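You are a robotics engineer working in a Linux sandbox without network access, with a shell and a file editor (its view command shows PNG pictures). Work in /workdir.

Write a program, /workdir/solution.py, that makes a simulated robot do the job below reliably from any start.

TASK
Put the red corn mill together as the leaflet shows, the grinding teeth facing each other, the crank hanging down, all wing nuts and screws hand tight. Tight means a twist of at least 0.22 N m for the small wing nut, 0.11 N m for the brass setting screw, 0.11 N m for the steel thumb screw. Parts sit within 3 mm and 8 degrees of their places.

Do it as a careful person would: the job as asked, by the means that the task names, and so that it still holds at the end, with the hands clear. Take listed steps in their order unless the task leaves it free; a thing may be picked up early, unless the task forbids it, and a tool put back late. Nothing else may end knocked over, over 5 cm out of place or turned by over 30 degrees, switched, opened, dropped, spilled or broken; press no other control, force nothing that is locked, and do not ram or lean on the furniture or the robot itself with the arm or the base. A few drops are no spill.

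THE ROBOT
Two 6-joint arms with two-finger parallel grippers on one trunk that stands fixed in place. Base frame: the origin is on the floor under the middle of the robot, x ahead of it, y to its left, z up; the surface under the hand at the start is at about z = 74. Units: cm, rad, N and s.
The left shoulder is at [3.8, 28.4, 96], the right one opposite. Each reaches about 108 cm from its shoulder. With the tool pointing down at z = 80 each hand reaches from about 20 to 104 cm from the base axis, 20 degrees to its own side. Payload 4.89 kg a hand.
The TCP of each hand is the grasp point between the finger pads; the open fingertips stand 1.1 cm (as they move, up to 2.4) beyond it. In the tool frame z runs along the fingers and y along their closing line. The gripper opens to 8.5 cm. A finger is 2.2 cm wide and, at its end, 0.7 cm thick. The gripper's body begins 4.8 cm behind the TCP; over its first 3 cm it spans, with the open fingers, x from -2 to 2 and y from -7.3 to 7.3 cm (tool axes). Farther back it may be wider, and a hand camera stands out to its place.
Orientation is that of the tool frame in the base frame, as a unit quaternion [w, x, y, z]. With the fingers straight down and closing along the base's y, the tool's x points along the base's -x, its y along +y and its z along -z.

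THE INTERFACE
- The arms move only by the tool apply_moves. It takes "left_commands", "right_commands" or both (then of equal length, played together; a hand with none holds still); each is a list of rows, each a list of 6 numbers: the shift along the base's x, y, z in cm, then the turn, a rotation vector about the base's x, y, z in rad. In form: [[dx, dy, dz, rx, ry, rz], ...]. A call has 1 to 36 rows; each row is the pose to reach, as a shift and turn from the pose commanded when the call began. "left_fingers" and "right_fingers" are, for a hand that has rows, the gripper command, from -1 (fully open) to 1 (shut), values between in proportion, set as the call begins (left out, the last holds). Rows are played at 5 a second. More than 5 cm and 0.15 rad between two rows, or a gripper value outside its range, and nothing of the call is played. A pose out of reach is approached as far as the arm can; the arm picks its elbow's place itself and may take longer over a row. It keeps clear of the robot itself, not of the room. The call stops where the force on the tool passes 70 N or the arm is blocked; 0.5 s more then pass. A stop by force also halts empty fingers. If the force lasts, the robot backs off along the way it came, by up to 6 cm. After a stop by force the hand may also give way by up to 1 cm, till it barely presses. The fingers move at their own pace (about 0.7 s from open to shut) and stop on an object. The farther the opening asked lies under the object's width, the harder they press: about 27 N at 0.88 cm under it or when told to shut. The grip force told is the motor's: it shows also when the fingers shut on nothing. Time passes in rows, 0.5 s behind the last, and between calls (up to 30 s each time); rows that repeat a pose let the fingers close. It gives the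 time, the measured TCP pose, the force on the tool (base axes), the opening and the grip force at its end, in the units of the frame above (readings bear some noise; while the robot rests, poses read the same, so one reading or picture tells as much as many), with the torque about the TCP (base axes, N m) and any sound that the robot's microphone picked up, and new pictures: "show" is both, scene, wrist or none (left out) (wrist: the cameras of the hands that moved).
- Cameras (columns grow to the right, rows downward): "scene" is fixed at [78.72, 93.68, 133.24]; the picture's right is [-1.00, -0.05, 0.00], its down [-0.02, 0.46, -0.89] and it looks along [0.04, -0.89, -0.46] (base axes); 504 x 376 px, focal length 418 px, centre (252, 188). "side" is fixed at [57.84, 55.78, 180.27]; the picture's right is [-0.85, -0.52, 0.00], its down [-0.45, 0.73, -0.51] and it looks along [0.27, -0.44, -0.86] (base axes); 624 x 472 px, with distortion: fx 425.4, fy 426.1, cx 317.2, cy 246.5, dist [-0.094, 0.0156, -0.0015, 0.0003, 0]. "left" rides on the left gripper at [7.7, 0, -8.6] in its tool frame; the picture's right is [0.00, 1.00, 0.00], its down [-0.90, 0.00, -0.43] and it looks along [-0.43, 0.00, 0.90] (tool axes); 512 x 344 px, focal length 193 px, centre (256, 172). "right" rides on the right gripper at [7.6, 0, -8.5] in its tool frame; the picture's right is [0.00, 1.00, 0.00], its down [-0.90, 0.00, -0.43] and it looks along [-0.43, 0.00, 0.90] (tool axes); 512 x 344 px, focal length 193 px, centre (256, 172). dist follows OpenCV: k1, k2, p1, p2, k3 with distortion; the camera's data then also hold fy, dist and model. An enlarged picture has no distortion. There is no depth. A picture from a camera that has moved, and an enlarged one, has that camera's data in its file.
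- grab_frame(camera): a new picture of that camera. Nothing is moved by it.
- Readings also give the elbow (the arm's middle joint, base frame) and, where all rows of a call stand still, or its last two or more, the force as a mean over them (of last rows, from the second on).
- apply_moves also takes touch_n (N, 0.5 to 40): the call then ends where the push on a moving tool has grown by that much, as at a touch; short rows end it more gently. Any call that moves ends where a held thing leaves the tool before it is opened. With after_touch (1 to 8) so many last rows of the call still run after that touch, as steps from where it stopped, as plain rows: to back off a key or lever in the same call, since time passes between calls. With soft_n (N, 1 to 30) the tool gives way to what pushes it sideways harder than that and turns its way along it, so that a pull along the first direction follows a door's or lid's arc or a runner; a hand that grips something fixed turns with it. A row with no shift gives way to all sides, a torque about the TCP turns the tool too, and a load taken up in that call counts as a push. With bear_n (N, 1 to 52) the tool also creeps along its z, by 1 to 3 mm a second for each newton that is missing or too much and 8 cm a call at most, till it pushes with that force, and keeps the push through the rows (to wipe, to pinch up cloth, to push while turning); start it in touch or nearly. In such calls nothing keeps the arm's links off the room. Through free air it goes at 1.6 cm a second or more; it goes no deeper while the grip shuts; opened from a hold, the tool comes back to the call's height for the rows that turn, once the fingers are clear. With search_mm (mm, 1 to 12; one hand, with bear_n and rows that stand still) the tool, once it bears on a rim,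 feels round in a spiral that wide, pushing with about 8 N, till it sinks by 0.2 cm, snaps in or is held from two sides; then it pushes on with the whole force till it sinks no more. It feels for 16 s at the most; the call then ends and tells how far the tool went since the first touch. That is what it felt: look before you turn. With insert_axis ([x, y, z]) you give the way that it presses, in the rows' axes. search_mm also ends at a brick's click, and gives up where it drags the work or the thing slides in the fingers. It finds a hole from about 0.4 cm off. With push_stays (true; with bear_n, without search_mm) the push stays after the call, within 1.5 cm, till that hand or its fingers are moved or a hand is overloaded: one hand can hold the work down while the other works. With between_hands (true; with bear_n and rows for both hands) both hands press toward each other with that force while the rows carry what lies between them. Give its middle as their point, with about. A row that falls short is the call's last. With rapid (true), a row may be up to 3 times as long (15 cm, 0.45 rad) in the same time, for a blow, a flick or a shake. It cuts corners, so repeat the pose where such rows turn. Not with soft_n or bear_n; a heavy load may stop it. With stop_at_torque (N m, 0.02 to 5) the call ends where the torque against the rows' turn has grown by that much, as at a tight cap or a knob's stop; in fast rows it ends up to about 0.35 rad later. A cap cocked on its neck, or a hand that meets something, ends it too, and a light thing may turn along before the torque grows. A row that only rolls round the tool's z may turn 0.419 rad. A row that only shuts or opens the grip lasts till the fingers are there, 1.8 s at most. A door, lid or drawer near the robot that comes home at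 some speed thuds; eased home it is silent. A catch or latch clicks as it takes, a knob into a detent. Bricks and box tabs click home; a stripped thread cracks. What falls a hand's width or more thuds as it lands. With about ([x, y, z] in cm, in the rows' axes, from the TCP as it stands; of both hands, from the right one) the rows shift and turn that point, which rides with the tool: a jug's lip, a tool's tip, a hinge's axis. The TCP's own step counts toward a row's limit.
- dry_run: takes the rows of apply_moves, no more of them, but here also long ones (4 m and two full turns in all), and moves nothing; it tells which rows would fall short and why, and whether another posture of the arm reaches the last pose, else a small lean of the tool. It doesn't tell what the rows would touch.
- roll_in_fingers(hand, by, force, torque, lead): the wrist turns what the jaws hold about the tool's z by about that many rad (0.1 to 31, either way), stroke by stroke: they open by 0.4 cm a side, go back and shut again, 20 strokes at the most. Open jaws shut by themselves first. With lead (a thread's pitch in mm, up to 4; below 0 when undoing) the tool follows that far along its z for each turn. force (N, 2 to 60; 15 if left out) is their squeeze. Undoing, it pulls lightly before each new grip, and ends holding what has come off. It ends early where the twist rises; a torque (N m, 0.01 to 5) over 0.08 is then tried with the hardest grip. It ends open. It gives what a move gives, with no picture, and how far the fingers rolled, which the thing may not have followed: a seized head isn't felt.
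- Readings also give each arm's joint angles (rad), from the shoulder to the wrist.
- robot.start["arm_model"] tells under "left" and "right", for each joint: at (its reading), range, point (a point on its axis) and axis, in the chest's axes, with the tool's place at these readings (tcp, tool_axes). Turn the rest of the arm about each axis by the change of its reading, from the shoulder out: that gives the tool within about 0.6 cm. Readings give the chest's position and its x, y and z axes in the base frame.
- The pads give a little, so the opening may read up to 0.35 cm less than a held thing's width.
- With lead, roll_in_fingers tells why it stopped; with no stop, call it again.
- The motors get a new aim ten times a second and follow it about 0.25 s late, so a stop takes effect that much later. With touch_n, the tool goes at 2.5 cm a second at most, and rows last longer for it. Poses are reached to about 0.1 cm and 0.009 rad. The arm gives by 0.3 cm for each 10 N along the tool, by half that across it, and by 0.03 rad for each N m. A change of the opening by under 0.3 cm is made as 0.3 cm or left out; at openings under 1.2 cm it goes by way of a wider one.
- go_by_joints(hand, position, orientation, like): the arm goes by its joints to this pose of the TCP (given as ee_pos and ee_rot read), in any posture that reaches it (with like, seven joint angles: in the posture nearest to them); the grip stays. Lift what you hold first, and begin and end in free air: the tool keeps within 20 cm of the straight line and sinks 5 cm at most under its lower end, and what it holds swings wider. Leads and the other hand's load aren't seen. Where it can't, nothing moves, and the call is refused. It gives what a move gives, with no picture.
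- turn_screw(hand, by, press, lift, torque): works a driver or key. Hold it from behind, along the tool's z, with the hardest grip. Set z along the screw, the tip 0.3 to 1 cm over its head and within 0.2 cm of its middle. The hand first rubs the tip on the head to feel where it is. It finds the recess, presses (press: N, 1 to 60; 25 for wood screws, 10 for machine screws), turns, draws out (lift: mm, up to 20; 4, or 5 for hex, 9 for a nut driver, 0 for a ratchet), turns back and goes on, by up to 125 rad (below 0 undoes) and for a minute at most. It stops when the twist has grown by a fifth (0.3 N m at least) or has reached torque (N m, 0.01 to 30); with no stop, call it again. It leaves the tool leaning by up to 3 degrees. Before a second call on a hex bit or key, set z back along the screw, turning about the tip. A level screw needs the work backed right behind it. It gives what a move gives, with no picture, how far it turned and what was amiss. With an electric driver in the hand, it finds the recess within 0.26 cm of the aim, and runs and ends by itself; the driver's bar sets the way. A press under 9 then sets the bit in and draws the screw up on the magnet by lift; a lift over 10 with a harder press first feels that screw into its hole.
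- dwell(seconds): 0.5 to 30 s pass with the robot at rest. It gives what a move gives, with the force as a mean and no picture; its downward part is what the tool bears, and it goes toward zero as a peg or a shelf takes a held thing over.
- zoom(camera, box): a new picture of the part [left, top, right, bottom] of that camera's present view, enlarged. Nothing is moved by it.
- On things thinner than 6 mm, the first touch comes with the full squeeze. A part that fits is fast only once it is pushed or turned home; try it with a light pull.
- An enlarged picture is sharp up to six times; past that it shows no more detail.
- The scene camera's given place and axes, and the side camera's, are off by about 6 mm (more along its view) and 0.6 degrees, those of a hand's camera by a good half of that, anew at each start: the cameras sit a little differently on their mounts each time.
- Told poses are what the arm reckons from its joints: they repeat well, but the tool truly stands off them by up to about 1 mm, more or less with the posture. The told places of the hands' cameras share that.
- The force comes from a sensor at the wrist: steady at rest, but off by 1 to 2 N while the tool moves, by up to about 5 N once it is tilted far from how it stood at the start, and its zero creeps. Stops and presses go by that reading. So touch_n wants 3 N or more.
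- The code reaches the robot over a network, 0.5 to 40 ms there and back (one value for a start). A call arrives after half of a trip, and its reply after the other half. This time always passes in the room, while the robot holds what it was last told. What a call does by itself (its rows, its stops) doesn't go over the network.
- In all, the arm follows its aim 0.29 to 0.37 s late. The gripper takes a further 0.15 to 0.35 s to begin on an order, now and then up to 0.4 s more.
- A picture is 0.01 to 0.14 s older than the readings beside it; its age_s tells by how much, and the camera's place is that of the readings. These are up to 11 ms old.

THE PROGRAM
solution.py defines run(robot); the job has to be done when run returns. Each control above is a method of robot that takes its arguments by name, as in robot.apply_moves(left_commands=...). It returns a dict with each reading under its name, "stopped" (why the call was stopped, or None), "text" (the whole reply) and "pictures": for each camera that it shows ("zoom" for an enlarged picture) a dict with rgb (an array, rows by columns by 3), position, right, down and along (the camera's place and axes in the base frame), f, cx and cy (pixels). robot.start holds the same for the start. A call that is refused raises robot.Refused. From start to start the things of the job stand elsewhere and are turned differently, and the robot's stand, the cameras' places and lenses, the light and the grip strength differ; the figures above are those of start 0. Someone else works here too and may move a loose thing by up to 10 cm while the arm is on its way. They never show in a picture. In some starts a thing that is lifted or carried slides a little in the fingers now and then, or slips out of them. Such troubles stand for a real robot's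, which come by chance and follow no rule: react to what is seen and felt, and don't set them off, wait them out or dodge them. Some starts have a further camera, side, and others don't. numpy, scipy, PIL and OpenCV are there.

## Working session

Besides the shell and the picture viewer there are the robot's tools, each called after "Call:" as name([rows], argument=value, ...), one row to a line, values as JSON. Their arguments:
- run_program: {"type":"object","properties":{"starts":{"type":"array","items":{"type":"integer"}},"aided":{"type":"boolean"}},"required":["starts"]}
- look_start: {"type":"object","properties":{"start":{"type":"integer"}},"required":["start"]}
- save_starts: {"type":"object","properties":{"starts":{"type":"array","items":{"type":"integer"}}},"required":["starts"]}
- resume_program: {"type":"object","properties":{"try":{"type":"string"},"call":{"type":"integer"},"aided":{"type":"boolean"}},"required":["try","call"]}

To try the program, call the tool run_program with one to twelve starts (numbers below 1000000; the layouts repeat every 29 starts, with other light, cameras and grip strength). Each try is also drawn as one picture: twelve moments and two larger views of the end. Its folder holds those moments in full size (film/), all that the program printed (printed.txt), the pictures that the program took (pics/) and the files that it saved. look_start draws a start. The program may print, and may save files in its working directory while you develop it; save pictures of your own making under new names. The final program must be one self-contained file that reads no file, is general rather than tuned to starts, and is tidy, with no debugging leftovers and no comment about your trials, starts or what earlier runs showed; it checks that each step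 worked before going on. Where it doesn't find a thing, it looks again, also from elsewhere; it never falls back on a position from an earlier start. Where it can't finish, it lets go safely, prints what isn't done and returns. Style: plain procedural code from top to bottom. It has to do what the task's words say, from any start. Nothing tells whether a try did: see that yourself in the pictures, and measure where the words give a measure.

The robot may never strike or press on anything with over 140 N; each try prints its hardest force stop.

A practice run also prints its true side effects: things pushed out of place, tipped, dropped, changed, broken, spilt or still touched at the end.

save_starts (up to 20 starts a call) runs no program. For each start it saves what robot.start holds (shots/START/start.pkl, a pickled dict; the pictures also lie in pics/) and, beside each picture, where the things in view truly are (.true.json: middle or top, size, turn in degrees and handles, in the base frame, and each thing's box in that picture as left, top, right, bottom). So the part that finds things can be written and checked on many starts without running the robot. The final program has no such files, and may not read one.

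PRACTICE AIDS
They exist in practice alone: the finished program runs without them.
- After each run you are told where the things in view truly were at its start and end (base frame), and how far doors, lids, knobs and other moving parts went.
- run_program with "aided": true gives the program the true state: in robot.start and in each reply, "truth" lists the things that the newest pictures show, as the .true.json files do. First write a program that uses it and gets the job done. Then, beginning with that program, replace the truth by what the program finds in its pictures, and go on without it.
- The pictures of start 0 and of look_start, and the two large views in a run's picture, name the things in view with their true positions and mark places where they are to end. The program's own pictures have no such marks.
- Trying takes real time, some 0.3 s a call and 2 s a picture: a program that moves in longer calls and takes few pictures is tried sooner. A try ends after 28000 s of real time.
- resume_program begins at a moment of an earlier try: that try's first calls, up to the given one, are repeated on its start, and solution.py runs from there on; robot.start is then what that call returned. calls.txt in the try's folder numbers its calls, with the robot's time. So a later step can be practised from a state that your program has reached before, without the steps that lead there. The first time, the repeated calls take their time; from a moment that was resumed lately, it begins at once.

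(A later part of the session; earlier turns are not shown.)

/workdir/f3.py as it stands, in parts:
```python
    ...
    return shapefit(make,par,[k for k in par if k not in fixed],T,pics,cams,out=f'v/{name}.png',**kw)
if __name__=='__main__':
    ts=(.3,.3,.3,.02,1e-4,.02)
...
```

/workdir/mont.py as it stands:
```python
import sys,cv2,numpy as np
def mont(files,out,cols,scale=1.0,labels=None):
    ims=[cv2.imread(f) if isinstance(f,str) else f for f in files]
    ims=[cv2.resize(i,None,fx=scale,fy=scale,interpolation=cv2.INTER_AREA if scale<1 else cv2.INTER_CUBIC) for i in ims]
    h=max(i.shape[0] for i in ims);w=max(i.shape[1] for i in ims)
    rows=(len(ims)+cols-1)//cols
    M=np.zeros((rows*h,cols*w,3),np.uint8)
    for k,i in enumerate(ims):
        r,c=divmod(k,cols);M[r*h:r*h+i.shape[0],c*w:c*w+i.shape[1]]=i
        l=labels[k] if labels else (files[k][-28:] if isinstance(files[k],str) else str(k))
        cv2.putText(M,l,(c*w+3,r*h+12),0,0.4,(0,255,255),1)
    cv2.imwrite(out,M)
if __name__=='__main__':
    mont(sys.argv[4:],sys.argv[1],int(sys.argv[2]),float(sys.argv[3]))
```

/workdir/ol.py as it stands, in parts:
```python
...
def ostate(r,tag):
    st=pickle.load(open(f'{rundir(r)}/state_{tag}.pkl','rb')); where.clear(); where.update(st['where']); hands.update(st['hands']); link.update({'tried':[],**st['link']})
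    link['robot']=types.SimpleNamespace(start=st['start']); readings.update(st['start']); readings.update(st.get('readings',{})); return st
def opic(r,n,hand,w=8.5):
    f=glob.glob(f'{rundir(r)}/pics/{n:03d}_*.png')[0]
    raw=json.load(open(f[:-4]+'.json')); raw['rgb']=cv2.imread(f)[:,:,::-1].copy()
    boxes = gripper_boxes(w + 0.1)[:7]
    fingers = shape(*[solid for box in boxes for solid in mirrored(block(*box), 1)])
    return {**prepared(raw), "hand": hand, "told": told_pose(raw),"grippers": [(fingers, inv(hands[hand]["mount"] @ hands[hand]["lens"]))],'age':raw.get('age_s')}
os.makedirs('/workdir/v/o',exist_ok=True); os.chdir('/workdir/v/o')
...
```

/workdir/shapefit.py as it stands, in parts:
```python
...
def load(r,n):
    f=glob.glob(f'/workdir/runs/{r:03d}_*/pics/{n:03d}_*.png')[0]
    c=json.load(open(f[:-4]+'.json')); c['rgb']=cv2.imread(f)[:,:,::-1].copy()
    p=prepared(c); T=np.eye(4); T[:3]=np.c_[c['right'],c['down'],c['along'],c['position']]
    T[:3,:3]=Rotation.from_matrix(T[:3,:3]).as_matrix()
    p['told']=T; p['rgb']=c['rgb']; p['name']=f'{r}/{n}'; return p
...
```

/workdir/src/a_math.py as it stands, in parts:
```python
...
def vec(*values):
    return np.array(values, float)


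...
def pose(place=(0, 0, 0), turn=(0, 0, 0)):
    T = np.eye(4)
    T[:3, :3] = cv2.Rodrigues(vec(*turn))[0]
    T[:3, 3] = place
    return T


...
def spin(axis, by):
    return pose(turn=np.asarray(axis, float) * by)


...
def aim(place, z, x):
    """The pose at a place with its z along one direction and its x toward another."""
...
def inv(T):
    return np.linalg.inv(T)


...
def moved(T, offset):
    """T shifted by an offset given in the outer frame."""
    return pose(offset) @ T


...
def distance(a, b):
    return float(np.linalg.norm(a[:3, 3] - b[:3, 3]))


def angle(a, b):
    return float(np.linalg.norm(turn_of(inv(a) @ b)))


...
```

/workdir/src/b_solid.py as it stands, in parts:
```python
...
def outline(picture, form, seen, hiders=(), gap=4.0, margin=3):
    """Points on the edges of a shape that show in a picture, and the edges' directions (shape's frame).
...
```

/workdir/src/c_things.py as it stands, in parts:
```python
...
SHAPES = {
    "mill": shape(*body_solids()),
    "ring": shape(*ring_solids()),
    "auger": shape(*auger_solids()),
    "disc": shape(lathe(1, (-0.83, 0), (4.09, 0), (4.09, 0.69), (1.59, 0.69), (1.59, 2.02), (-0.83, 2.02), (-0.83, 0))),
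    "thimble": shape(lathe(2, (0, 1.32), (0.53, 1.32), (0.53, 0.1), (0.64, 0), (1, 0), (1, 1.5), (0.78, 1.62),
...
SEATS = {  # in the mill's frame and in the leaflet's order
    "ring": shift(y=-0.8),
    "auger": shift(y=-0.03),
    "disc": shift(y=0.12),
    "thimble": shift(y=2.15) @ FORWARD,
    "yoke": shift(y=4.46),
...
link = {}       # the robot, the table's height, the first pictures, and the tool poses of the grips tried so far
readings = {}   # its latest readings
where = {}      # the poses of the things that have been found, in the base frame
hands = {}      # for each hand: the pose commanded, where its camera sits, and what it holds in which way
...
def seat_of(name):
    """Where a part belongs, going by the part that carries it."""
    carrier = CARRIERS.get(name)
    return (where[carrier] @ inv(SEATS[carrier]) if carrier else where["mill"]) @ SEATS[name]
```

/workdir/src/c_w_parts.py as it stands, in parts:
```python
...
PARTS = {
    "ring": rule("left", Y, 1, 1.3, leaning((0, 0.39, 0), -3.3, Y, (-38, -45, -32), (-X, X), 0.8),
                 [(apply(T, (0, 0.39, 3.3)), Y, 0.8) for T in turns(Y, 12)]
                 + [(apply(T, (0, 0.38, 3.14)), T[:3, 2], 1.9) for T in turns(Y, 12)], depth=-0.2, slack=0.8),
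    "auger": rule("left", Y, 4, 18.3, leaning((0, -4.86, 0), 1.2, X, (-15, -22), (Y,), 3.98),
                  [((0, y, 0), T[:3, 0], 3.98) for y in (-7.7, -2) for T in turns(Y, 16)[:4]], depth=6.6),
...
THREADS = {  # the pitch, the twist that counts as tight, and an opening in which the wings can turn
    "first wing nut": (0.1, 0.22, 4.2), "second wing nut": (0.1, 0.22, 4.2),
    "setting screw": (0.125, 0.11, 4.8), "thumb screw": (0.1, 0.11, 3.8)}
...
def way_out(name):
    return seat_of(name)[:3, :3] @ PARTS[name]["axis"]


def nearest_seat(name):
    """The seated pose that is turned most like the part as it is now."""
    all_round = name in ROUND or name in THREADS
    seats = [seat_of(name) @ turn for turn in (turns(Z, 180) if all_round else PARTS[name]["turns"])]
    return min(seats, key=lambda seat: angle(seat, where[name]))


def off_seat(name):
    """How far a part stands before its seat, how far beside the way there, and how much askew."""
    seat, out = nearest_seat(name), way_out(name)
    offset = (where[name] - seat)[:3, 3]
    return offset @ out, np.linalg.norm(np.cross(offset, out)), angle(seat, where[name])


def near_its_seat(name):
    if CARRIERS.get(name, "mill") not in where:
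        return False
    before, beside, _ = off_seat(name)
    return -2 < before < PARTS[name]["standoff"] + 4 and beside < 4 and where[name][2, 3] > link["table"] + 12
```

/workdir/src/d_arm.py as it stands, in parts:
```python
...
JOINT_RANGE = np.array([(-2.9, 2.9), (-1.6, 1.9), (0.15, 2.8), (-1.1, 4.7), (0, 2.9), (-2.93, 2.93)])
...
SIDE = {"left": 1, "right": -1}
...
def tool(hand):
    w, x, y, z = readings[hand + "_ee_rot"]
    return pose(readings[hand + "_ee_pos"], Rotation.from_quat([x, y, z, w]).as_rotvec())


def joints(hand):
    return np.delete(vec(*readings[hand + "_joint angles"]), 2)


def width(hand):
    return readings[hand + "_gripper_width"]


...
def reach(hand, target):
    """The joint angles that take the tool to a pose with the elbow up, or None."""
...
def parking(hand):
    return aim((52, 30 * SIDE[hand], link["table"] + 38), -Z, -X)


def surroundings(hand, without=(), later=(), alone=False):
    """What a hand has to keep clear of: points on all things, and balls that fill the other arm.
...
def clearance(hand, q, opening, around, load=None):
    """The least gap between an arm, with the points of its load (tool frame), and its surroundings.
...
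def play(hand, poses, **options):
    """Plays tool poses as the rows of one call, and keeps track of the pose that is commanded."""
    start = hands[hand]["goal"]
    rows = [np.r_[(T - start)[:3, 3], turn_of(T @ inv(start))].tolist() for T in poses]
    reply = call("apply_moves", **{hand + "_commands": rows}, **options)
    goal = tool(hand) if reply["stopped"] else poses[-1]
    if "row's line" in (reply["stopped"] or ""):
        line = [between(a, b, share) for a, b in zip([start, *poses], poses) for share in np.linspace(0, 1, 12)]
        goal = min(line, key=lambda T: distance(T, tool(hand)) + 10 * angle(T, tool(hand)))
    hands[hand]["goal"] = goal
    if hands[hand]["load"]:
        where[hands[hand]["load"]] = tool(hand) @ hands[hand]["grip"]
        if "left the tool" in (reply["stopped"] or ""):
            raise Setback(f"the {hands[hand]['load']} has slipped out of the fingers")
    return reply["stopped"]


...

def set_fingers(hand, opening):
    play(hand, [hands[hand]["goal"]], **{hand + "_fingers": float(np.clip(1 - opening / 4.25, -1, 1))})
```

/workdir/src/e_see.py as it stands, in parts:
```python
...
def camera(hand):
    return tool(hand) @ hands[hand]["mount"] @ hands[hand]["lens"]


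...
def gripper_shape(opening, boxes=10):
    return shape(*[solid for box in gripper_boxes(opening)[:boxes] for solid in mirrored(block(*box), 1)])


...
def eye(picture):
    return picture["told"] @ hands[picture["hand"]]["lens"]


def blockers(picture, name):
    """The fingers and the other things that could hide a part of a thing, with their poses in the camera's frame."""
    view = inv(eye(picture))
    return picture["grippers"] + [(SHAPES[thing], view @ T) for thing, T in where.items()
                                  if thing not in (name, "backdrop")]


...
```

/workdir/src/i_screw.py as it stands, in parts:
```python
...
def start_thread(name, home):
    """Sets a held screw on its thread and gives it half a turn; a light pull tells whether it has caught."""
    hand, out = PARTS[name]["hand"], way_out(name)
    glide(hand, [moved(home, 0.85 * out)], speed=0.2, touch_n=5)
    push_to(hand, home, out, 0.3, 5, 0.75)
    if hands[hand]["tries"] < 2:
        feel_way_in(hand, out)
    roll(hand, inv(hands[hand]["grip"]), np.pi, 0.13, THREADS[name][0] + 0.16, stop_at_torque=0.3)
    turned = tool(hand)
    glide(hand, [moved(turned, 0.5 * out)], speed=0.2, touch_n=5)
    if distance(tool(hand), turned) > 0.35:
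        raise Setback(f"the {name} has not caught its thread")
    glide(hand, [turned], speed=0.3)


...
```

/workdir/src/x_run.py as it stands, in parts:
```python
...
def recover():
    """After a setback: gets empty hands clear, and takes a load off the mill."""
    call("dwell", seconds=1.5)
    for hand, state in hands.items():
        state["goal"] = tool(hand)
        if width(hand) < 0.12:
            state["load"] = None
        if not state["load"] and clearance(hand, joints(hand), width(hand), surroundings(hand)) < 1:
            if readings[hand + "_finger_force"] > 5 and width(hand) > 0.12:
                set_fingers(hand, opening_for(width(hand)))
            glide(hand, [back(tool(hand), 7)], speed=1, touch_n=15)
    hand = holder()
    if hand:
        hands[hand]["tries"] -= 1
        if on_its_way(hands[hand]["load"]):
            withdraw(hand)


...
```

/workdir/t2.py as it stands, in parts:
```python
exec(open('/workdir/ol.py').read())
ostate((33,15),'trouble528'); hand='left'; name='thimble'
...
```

```bash
cd /workdir; python3 - <<'EOF'
import pickle, glob, json
for n in (0, 29, 1, 30, 49, 21, 50, 79):
    s = pickle.load(open(f'/workdir/shots/{n}/start.pkl', 'rb'))
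    t = json.load(open(f'/workdir/shots/{n}/pics/000_scene.true.json'))
    t = t if isinstance(t, list) else t.get('things', t)
    print(n, s['left_ee_pos'], s['right_ee_pos'], [x['centre'] for x in t if 'auger' in x['name'] or 'cover' in x['name']], {k: [round(v,1) for v in p['position']] for k, p in s['pictures'].items() if k in ('scene', 'side')})
print(s['arm_model']['left']['range'])
EOF
python3 mont.py v/a.png 2 1 shots/21/pics/000_side.png shots/21/pics/000_scene.png shots/21/pics/000_left.png shots/21/pics/000_right.png
```

```text
0 [51.99, 21.01, 113.61] [58.3, -22.24, 112.12] [[70.2, 27.4, 77.8], [101.1, -34.1, 76.0]] {'scene': [np.float64(78.7), np.float64(93.7), np.float64(133.2)], 'side': [np.float64(57.8), np.float64(55.8), np.float64(180.3)]}
29 [52.41, 19.97, 114.56] [59.77, -33.38, 108.42] [[70.2, 27.4, 77.8], [101.1, -34.1, 76.0]] {'scene': [np.float64(68.5), np.float64(129.9), np.float64(133.7)], 'side': [np.float64(61.2), np.float64(136.5), np.float64(207.2)]}
1 [62.08, 31.39, 114.51] [63.08, -25.81, 112.32] [[70.2, 27.4, 77.8], [98.0, -36.1, 76.0]] {'scene': [np.float64(28.5), np.float64(85.7), np.float64(130.2)], 'side': [np.float64(80.1), np.float64(-75.2), np.float64(173.5)]}
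30 [50.83, 23.58, 115.77] [49.45, -26.47, 115.7] [[70.2, 27.4, 77.8], [98.0, -36.1, 76.0]] {'scene': [np.float64(-11.6), np.float64(102.6), np.float64(129.8)], 'side': [np.float64(53.3), np.float64(57.0), np.float64(181.4)]}
49 [53.65, 16.3, 108.48] [50.86, -23.52, 114.31] [[70.2, 27.4, 77.8], [92.8, -35.3, 76.0]] {'scene': [np.float64(9.2), np.float64(53.2), np.float64(121.4)], 'side': [np.float64(54.9), np.float64(-75.6), np.float64(157.2)]}
21 [55.03, 10.58, 111.12] [56.9, -40.77, 112.14] [[70.2, 7.4, 77.8], [91.3, -61.4, 76.0]] {'scene': [np.float64(42.3), np.float64(94.4), np.float64(133.6)], 'side': [np.float64(48.8), np.float64(51.3), np.float64(199.3)]}
50 [46.74, 8.1, 118.16] [49.92, -46.47, 113.35] [[70.2, 7.4, 77.8], [91.3, -61.4, 76.0]] {'scene': [np.float64(26.4), np.float64(-108.0), np.float64(119.1)], 'side': [np.float64(54.6), np.float64(33.0), np.float64(169.6)]}
79 [46.99, 6.31, 114.16] [53.58, -40.48, 108.67] [[70.2, 7.4, 77.8], [91.3, -61.4, 76.0]] {'scene': [np.float64(40.8), np.float64(60.4), np.float64(117.3)], 'side': [np.float64(45.5), np.float64(70.5), np.float64(179.8)]}
[[-2.96706, 2.96706], [-1.65806, 1.95477], [0.0, 0.0], [0.03491, 2.86234], [-1.15192, 4.76475], [-2.96706, 2.96706], [-3.05433, 3.05433]]
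```

View /workdir/v/a.png

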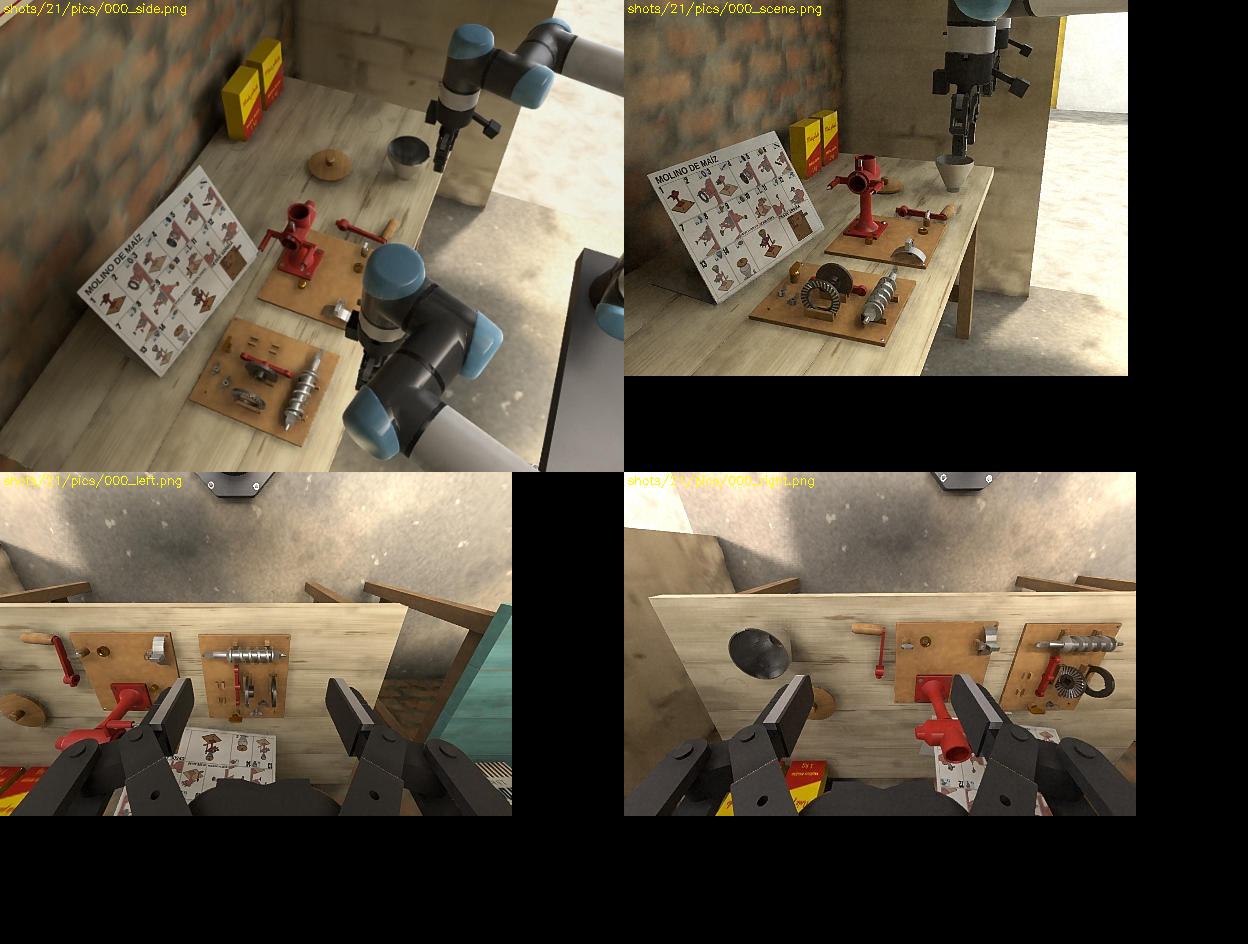

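```bash
cd /workdir; cp -r src src_v5; cat > dry.py <<'EOF'
# kinematics-only run of the whole job for any stand: python3 dry.py dx dy yaw [run start] [names...]
exec(open('/workdir/ol.py').read())
import copy
class Fake:
    class Refused(Exception): pass
    def __init__(self, start):
        self.start = start; self.goal = {}; self.w = {'left': 8.5, 'right': 8.5}; self.t = 0; self.jump = 0; self.q = {}
    def reply(self, stopped=None):
        r = {'stopped': stopped, 'text': '', 'time_s': self.t}
        for h, T in self.goal.items():
            x, y, z, w = Rotation.from_matrix(T[:3, :3]).as_quat()
            r.update({h + '_ee_pos': T[:3, 3].tolist(), h + '_ee_rot': [w, x, y, z], h + '_joint angles': np.insert(self.q[h], 2, 0).tolist(),
                      h + '_gripper_width': self.w[h], h + '_finger_force': 0, h + '_torque': [0, 0, 0], h + '_force': [0, 0, 0]})
        return r
    def dwell(self, seconds): return self.reply()
    def apply_moves(self, **kw):
        for h in self.goal:
            if h + '_commands' not in kw: continue
            if h + '_fingers' in kw: self.w[h] = max((1 - kw[h + '_fingers']) * 4.25, DRY.get('thick', 0) if kw[h + '_fingers'] == 1 else 0)
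            S = self.goal[h]; last = S
            for row in kw[h + '_commands']:
                T = pose(turn=row[3:]) @ S; T[:3, 3] = S[:3, 3] + row[:3]; self.t += 0.2
                if distance(T, last) > 5.001 or angle(T, last) > (0.42 if abs(T[:3, 2] @ last[:3, 2]) > 0.99999 else 0.1501): print('   !! refused row', distance(T, last), angle(T, last))
                last = T; q = reach(h, T)
                if q is None:
                    old = JOINT_RANGE[2, 0]; JOINT_RANGE[2, 0] = 0.04; q = reach(h, T); JOINT_RANGE[2, 0] = old
                    if q is None: print('   !! short', h, T[:3, 3].round(1), traceback.extract_stack()[-6].name, traceback.extract_stack()[-7].name); return self.reply('a row fell short')
                j = np.abs(q - self.q[h]).max()
                if j > 0.5: print(f'   !! joint jump {j:.2f}', h, traceback.extract_stack()[-6].name, traceback.extract_stack()[-7].name)
                self.q[h] = q; self.goal[h] = T
        return self.reply()
DRY = {}
def snapshot(hand, points):
    grippers = [(gripper_shape(round(width(h) + 0.1, 1), 7 if h == hand else 10), inv(camera(hand)) @ tool(h)) for h in hands]
    return {"hand": hand, "told": tool(hand) @ hands[hand]["mount"], "grippers": grippers, "f": 193 * 3, "centre": vec(256, 172) * 3, "size": vec(512, 344) * 3}
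def panorama(hand): return snapshot(hand, None)
def shown(p, name):
    seen = inv(eye(p)) @ where[name]
    a = len(outline(p, SHAPES[name], seen, blockers(p, name))[0]); b = len(outline(p, SHAPES[name], seen, (), margin=-5000)[0])
    return f"{a}/{b}"
def measure(name, guess, pictures, *a): return guess, [0.9] * len(pictures), 0.5
def see_grip(hand, pictures, doubt):
    name = hands[hand]["load"]
    if doubt < 0.2: print('   views', [(p['hand'][0], shown(p, name), eye(p)[:3, 2].round(1).tolist()) for p in pictures], 'q', joints(hand).round(2))
    return True
def close_on(hand, name, grip, tries):
    DRY['thick'] = grip[1]; _close_on(hand, name, grip, tries)
    print(f"   close {hand} tries {tries} z {tool(hand)[:3, 2].round(2)} x {tool(hand)[:3, 0].round(2)}")
_let_go = let_go
def let_go(hand, opening, way=5):
    name = hands[hand]["load"]
    if near_its_seat(name):
        b = off_seat(name)[0]
        print(f"   let go {hand} z {tool(hand)[:3, 2].round(2)} q {joints(hand).round(2)} gap {clearance(hand, joints(hand), opening, surroundings(hand, [name])):.2f} off {np.round(off_seat(name), 2)}")
        where[name] = moved(nearest_seat(name), way_out(name) * (0.65 if name in THREADS else max(b, 0)))
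    _let_go(hand, opening, way)
def twist(hand): return DRY.get('twist', 0) * (width(hand) < 1)
_roll = roll
def roll(hand, grip, by, *a, **k):
    r = _roll(hand, grip, by, *a, **k)
    if 'stop_at_torque' in k and not hands[hand]['load']:
        DRY['strokes'] = DRY.get('strokes', 0) + 1
        if DRY['strokes'] > 3: DRY['strokes'] = 0; DRY['twist'] = 0.6; return 'torque'
    return r
_tighten = tighten
def tighten(name, snug=False):
    DRY['twist'] = 0.6 * snug; DRY['thick'] = PARTS[name]['grips'][0][1]; _tighten(name, snug)
turn_firmly = _turn_firmly
def save(tag): pass
def setup(dx, dy, yaw, r=(42, 18), tag='ring'):
    st = ostate(r, tag); M = where['mill']
    S = pose((dx, dy, 0)) @ pose(M[:3, 3]) @ spin(Z, yaw) @ pose(-M[:3, 3])
    for k in where: where[k] = S @ where[k]
    fake = Fake(st['start']); link['robot'] = fake
    for h in hands:
        T = aim((52, 22 * SIDE[h] + 0.7 * dy, 113), -Z, -X)
        fake.goal[h] = T; fake.q[h] = reach(h, T); hands[h]['goal'] = T; hands[h]['load'] = None
    readings.update(fake.reply())
    return fake
def job(names=None):
    for name in SEATS:
        if names and name.split()[0] not in names:
            where[name] = seat_of(name); continue
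        t0 = time.process_time(); print('==', name)
        try: _assemble(name, False)
        except Setback as e:
            print('   SETBACK', e, [f.name for f in traceback.extract_tb(e.__traceback__)][1:6])
            where[name] = seat_of(name)
            for h in hands:
                T = parking(h); link['robot'].goal[h] = T; link['robot'].q[h] = reach(h, T); hands[h].update(goal=T, load=None)
            readings.update(link['robot'].reply())
        print(f'   cpu {time.process_time() - t0:.0f}')
if __name__ == '__main__' and len(sys.argv) > 3:
    setup(*map(float, sys.argv[1:4]), r=tuple(map(int, os.environ.get('ST', '42,18').split(','))))
    job(sys.argv[4:])
EOF
(time python3 dry.py 0 0 0) > v/d0.txt 2>&1 & (time python3 dry.py 0 -20 0) > v/d1.txt 2>&1; wait; grep -v cpu v/d0.txt | cut -c1-200; echo; grep -v cpu v/d1.txt | cut -c1-200
```

```text
== ring
   close left tries 2 z [ 0.62  0.   -0.79] x [-0.79 -0.01 -0.62]
   views [('r', '88/276', [0.5, 0.3, -0.8]), ('l', '275/340', [0.9, 0.0, -0.4])] q [0.41 0.77 1.29 2.68 1.81 0.33]
   let go left z [ 0.61 -0.   -0.79] q [0.42 0.78 1.26 2.66 1.82 0.34] gap -1.52 off [-0.2  0.   0. ]
== auger
   close left tries 2 z [-0.02 -0.38 -0.93] x [-0.01  0.93 -0.38]
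   views [('r', '482/592', [0.1, 0.1, -1.0]), ('l', '1430/1430', [0.0, -0.7, -0.7])] q [ 0.07  0.88  0.95  1.84  1.18 -1.5 ]
   views [('r', '301/598', [0.1, 0.1, -1.0]), ('l', '1417/1430', [0.0, -0.7, -0.7])] q [ 0.14  0.93  0.86  1.84  1.19 -1.41]
   let go left z [-0.   -0.38 -0.93] q [ 0.21  0.99  0.75  1.82  1.19 -1.35] gap 0.43 off [6.6 0.  0. ]
   close left tries 0 z [-0.   -0.58 -0.82] x [-0.    0.82 -0.58]
   let go left z [-0.   -0.58 -0.82] q [ 0.15  0.95  0.88  1.94  0.96 -1.39] gap 0.11 off [-0.5  0.   0. ]
== disc
   close left tries 2 z [ 0.   -0.58 -0.82] x [-0.    0.82 -0.58]
   views [('r', '202/208', [0.1, 0.1, -1.0]), ('l', '475/586', [0.0, -0.9, -0.5])] q [ 0.1   0.91  0.95  1.93  0.96 -1.46]
   let go left z [-0.   -0.58 -0.82] q [ 0.15  0.95  0.89  1.94  0.96 -1.39] gap 0.45 off [-0.5  0.   0. ]
== thimble
   close left tries 2 z [ 0.   -0.71 -0.71] x [ 0.    0.71 -0.71]
   views [('r', '82/90', [0.1, 0.1, -1.0]), ('l', '109/109', [-0.0, -0.3, -0.9])] q [0.06 0.92 1.01 1.99 0.78 1.65]
   let go left z [-0.   -0.71 -0.71] q [0.08 0.93 0.99 2.   0.79 1.69] gap 0.09 off [-0.3  0.   0. ]
== yoke
   close left tries 2 z [ 0.34 -0.01 -0.94] x [-0.94 -0.   -0.34]
   views [('r', '215/307', [0.3, 0.5, -0.8]), ('l', '471/471', [0.7, 0.0, -0.7])] q [0.29 0.81 1.09 2.24 1.67 0.27]
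   let go left z [ 0.34 -0.   -0.94] q [0.31 0.83 1.06 2.22 1.67 0.29] gap 0.02 off [0.85 0.   0.  ]
== first wing nut
   close left tries 2 z [-0. -0. -1.] x [ 0.02 -1.    0.  ]
   views [('r', '98/108', [0.1, 0.1, -1.0]), ('l', '145/204', [-0.4, -0.9, 0.0])] q [-0.07  1.08  0.9   0.37  0.07  1.53]
   SETBACK the first wing nut has not caught its thread ['assemble', 'set_on', 'start_thread']
== second wing nut
   close left tries 2 z [-0. -0. -1.] x [ 0.03 -1.    0.  ]
   views [('r', '99/108', [0.1, 0.1, -1.0]), ('l', '145/204', [-0.4, -0.9, -0.1])] q [-0.06  1.2   0.7   1.21  0.1   2.45]
   SETBACK the second wing nut has not caught its thread ['assemble', 'set_on', 'start_thread']
== setting screw
   close left tries 2 z [-0. -0. -1.] x [ 0. -1.  0.]
   views [('r', '126/140', [0.1, 0.1, -1.0]), ('l', '171/216', [-0.4, -0.9, -0.0])] q [-0.08  1.14  0.77  0.65  0.09  1.88]
   SETBACK the setting screw has not caught its thread ['assemble', 'set_on', 'start_thread']
== collar
   close right tries 2 z [ 0.25  0.43 -0.87] x [0.43 0.75 0.5 ]
   views [('l', '78/88', [0.1, -0.1, -1.0]), ('r', '276/276', [0.0, 1.0, -0.1])] q [-0.17  0.84  1.41  2.47  0.46 -1.92]
   let go right z [ 0.25  0.86 -0.44] q [-0.11  0.87  1.4   2.6   0.48 -1.78] gap 0.76 off [-0.3  0.   0. ]
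== crank
   close right tries 2 z [-0.5  -0.03 -0.86] x [-0.86 -0.02  0.5 ]
   views [('l', '184/254', [0.1, -0.1, -1.0]), ('r', '553/711', [1.0, -0.0, -0.1])] q [0.17 0.9  1.66 3.59 1.72 0.08]
   let go right z [ 0.86 -0.   -0.5 ] q [0.23 0.92 1.61 3.56 1.77 0.11] gap 0.49 off [-0.3  0.   0. ]
== thumb screw
   close right tries 2 z [ 0. -0. -1.] x [ 0.  1. -0.]
   views [('l', '55/99', [0.2, -0.5, -0.8]), ('r', '112/156', [-0.3, 0.3, -0.9])] q [ 0.16  0.91  0.65  1.56  1.57 -2.19]
   SETBACK the thumb screw has not caught its thread ['assemble', 'set_on', 'start_thread']
== guard
   close left tries 2 z [ 0.   -0.37 -0.93] x [-0.01  0.93 -0.37]
   views [('r', '305/359', [0.1, 0.1, -1.0]), ('l', '400/472', [0.0, -0.7, -0.7])] q [ 0.23  1.    0.48  1.56  1.23 -1.33]
   let go left z [-0.   -0.34 -0.94] q [ 0.23  1.    0.56  1.63  1.23 -1.33] gap 0.89 off [-0.3  0.   0. ]
== hopper
   close right tries 2 z [ 0.   -0.01 -1.  ] x [ 0.86  0.51 -0.  ]
   views [('l', '569/684', [0.6, -0.3, -0.8]), ('r', '1067/1266', [0.2, -0.4, -0.9])] q [0.25 0.85 0.51 1.36 1.57 1.3 ]
   let go right z [-0. -0. -1.] q [0.25 0.83 0.62 1.44 1.57 1.3 ] gap 0.78 off [-0.3  0.   0. ]
== cover
   close right tries 2 z [ 0.57  0.01 -0.82] x [-0.82 -0.01 -0.57]
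   views [('l', '282/411', [0.3, -0.5, -0.8]), ('r', '637/684', [0.9, -0.0, -0.5])] q [0.33 0.64 1.08 2.3  1.76 0.27]
   let go right z [ 0.57 -0.   -0.82] q [0.33 0.65 1.12 2.34 1.76 0.27] gap 0.54 off [-0.3  0.   0. ]

real	1m10.380s
user	1m9.309s
sys	0m0.917s

== ring
   close left tries 2 z [ 0.62  0.   -0.79] x [-0.79 -0.01 -0.62]
   views [('r', '131/313', [0.3, 0.3, -0.9]), ('l', '275/340', [0.9, 0.0, -0.4])] q [0.63 1.11 0.63 2.29 1.94 0.52]
   let go left z [ 0.61 -0.   -0.79] q [0.64 1.15 0.54 2.24 1.94 0.53] gap -0.40 off [-0.2  0.   0. ]
== auger
   close left tries 2 z [-0.02 -0.38 -0.93] x [-0.01  0.93 -0.38]
   SETBACK there is no room to put on the auger as it is held ['assemble', 'set_on', 'line_up', 'easiest_way_in']
== disc
   close left tries 2 z [ 0.   -0.58 -0.82] x [-0.    0.82 -0.58]
   SETBACK there is no room to put on the disc as it is held ['assemble', 'set_on', 'line_up', 'easiest_way_in']
== thimble
   close left tries 2 z [ 0.   -0.71 -0.71] x [ 0.    0.71 -0.71]
   views [('r', '79/91', [0.1, 0.1, -1.0]), ('l', '109/109', [0.5, -0.3, -0.8])] q [0.33 1.04 1.01 2.79 0.98 1.92]
   let go left z [ 0.35 -0.71 -0.61] q [0.35 1.07 0.95 2.77 0.99 1.94] gap -0.29 off [-0.3  0.   0. ]
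== yoke
   close left tries 2 z [ 0.34 -0.01 -0.94] x [-0.94 -0.   -0.34]
   views [('r', '103/292', [0.1, 0.1, -1.0]), ('l', '471/471', [0.7, 0.0, -0.7])] q [0.51 1.19 0.35 1.85 1.74 0.49]
   let go left z [ 0.34 -0.   -0.94] q [0.52 1.26 0.22 1.78 1.74 0.5 ] gap -2.34 off [0.85 0.   0.  ]
== first wing nut
   close left tries 2 z [-0. -0. -1.] x [ 0.02 -1.    0.  ]
   views [('r', '84/94', [0.1, 0.1, -1.0]), ('l', '145/204', [0.2, -0.9, -0.5])] q [0.19 1.35 0.81 3.35 0.21 2.37]
   SETBACK the first wing nut has not caught its thread ['assemble', 'set_on', 'start_thread']
== second wing nut
   close left tries 2 z [-0. -0. -1.] x [ 0.03 -1.    0.  ]
   SETBACK there is no room to turn the second wing nut ['assemble', 'set_on', 'line_up', 'best_stroke']
== setting screw
   close left tries 0 z [ 0.5  -0.   -0.87] x [-0.87 -0.   -0.5 ]
   views [('r', '189/189', [-0.3, 1.0, 0.1]), ('l', '246/246', [0.5, -0.8, -0.2])] q [0.31 1.18 1.   3.62 0.44 1.9 ]
   close right tries 0 z [ 0.12  0.99 -0.06] x [ 0.89 -0.13 -0.44]
   views [('l', '163/167', [0.4, -0.9, -0.1]), ('r', '183/245', [0.0, 0.8, -0.5])] q [-0.27  0.69  1.37  0.96  0.29  0.41]
   close left tries 2 z [ 0.01 -0.99 -0.13] x [-1.    0.   -0.04]
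   views [('r', '100/115', [0.1, 0.1, -1.0]), ('l', '171/216', [0.2, -0.9, -0.5])] q [0.16 1.5  0.47 3.1  0.18 2.31]
   SETBACK the setting screw has not caught its thread ['assemble', 'set_on', 'start_thread']
== collar
   close right tries 2 z [ 0.25  0.43 -0.87] x [0.43 0.75 0.5 ]
   views [('l', '79/95', [0.4, -0.2, -0.9]), ('r', '276/276', [0.1, 1.0, -0.0])] q [-0.46  0.84  1.5   2.34  0.26 -2.68]
   let go right z [ 0.43  0.87 -0.25] q [-0.4   0.87  1.53  2.62  0.26 -2.45] gap 0.76 off [-0.3  0.   0. ]
== crank
   close right tries 2 z [-0.5  -0.03 -0.86] x [-0.86 -0.02  0.5 ]
   views [('l', '160/283', [0.4, -0.2, -0.9]), ('r', '553/711', [1.0, -0.0, -0.1])] q [-0.18  0.84  1.8   3.68  1.42 -0.09]
   let go right z [ 0.86 -0.   -0.5 ] q [-0.12  0.85  1.79  3.68  1.47 -0.06] gap 0.49 off [-0.3  0.   0. ]
== thumb screw
   close right tries 2 z [ 0. -0. -1.] x [ 0.  1. -0.]
   views [('l', '55/99', [0.2, -0.5, -0.8]), ('r', '112/156', [-0.3, 0.3, -0.9])] q [-0.09  0.77  0.9   1.67  1.57 -2.44]
   SETBACK the thumb screw has not caught its thread ['assemble', 'set_on', 'start_thread']
== guard
   close left tries 2 z [ 0.   -0.37 -0.93] x [-0.01  0.93 -0.37]
   SETBACK there is no room to put on the guard as it is held ['assemble', 'set_on', 'line_up', 'easiest_way_in']
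== hopper
   close right tries 2 z [ 0.   -0.01 -1.  ] x [ 0.86  0.51 -0.  ]
   views [('l', '637/724', [0.3, -0.5, -0.8]), ('r', '1067/1266', [-0.0, -0.4, -0.9])] q [0.04 0.63 0.9  1.52 1.57 1.61]
   let go right z [-0. -0. -1.] q [0.04 0.63 0.97 1.59 1.57 1.61] gap 2.24 off [-0.3  0.   0. ]
== cover
   close right tries 2 z [ 0.57  0.01 -0.82] x [-0.82 -0.01 -0.57]
   views [('l', '326/422', [0.4, -0.2, -0.9]), ('r', '637/684', [0.4, 0.8, -0.5])] q [-0.15  0.55  1.15  1.95  1.01 -1.12]
   let go right z [ 0.28  0.49 -0.82] q [-0.15  0.55  1.19  1.99  1.01 -1.12] gap 2.77 off [-0.3  0.   0. ]

real	1m20.878s
user	1m19.682s
sys	0m0.733s
```

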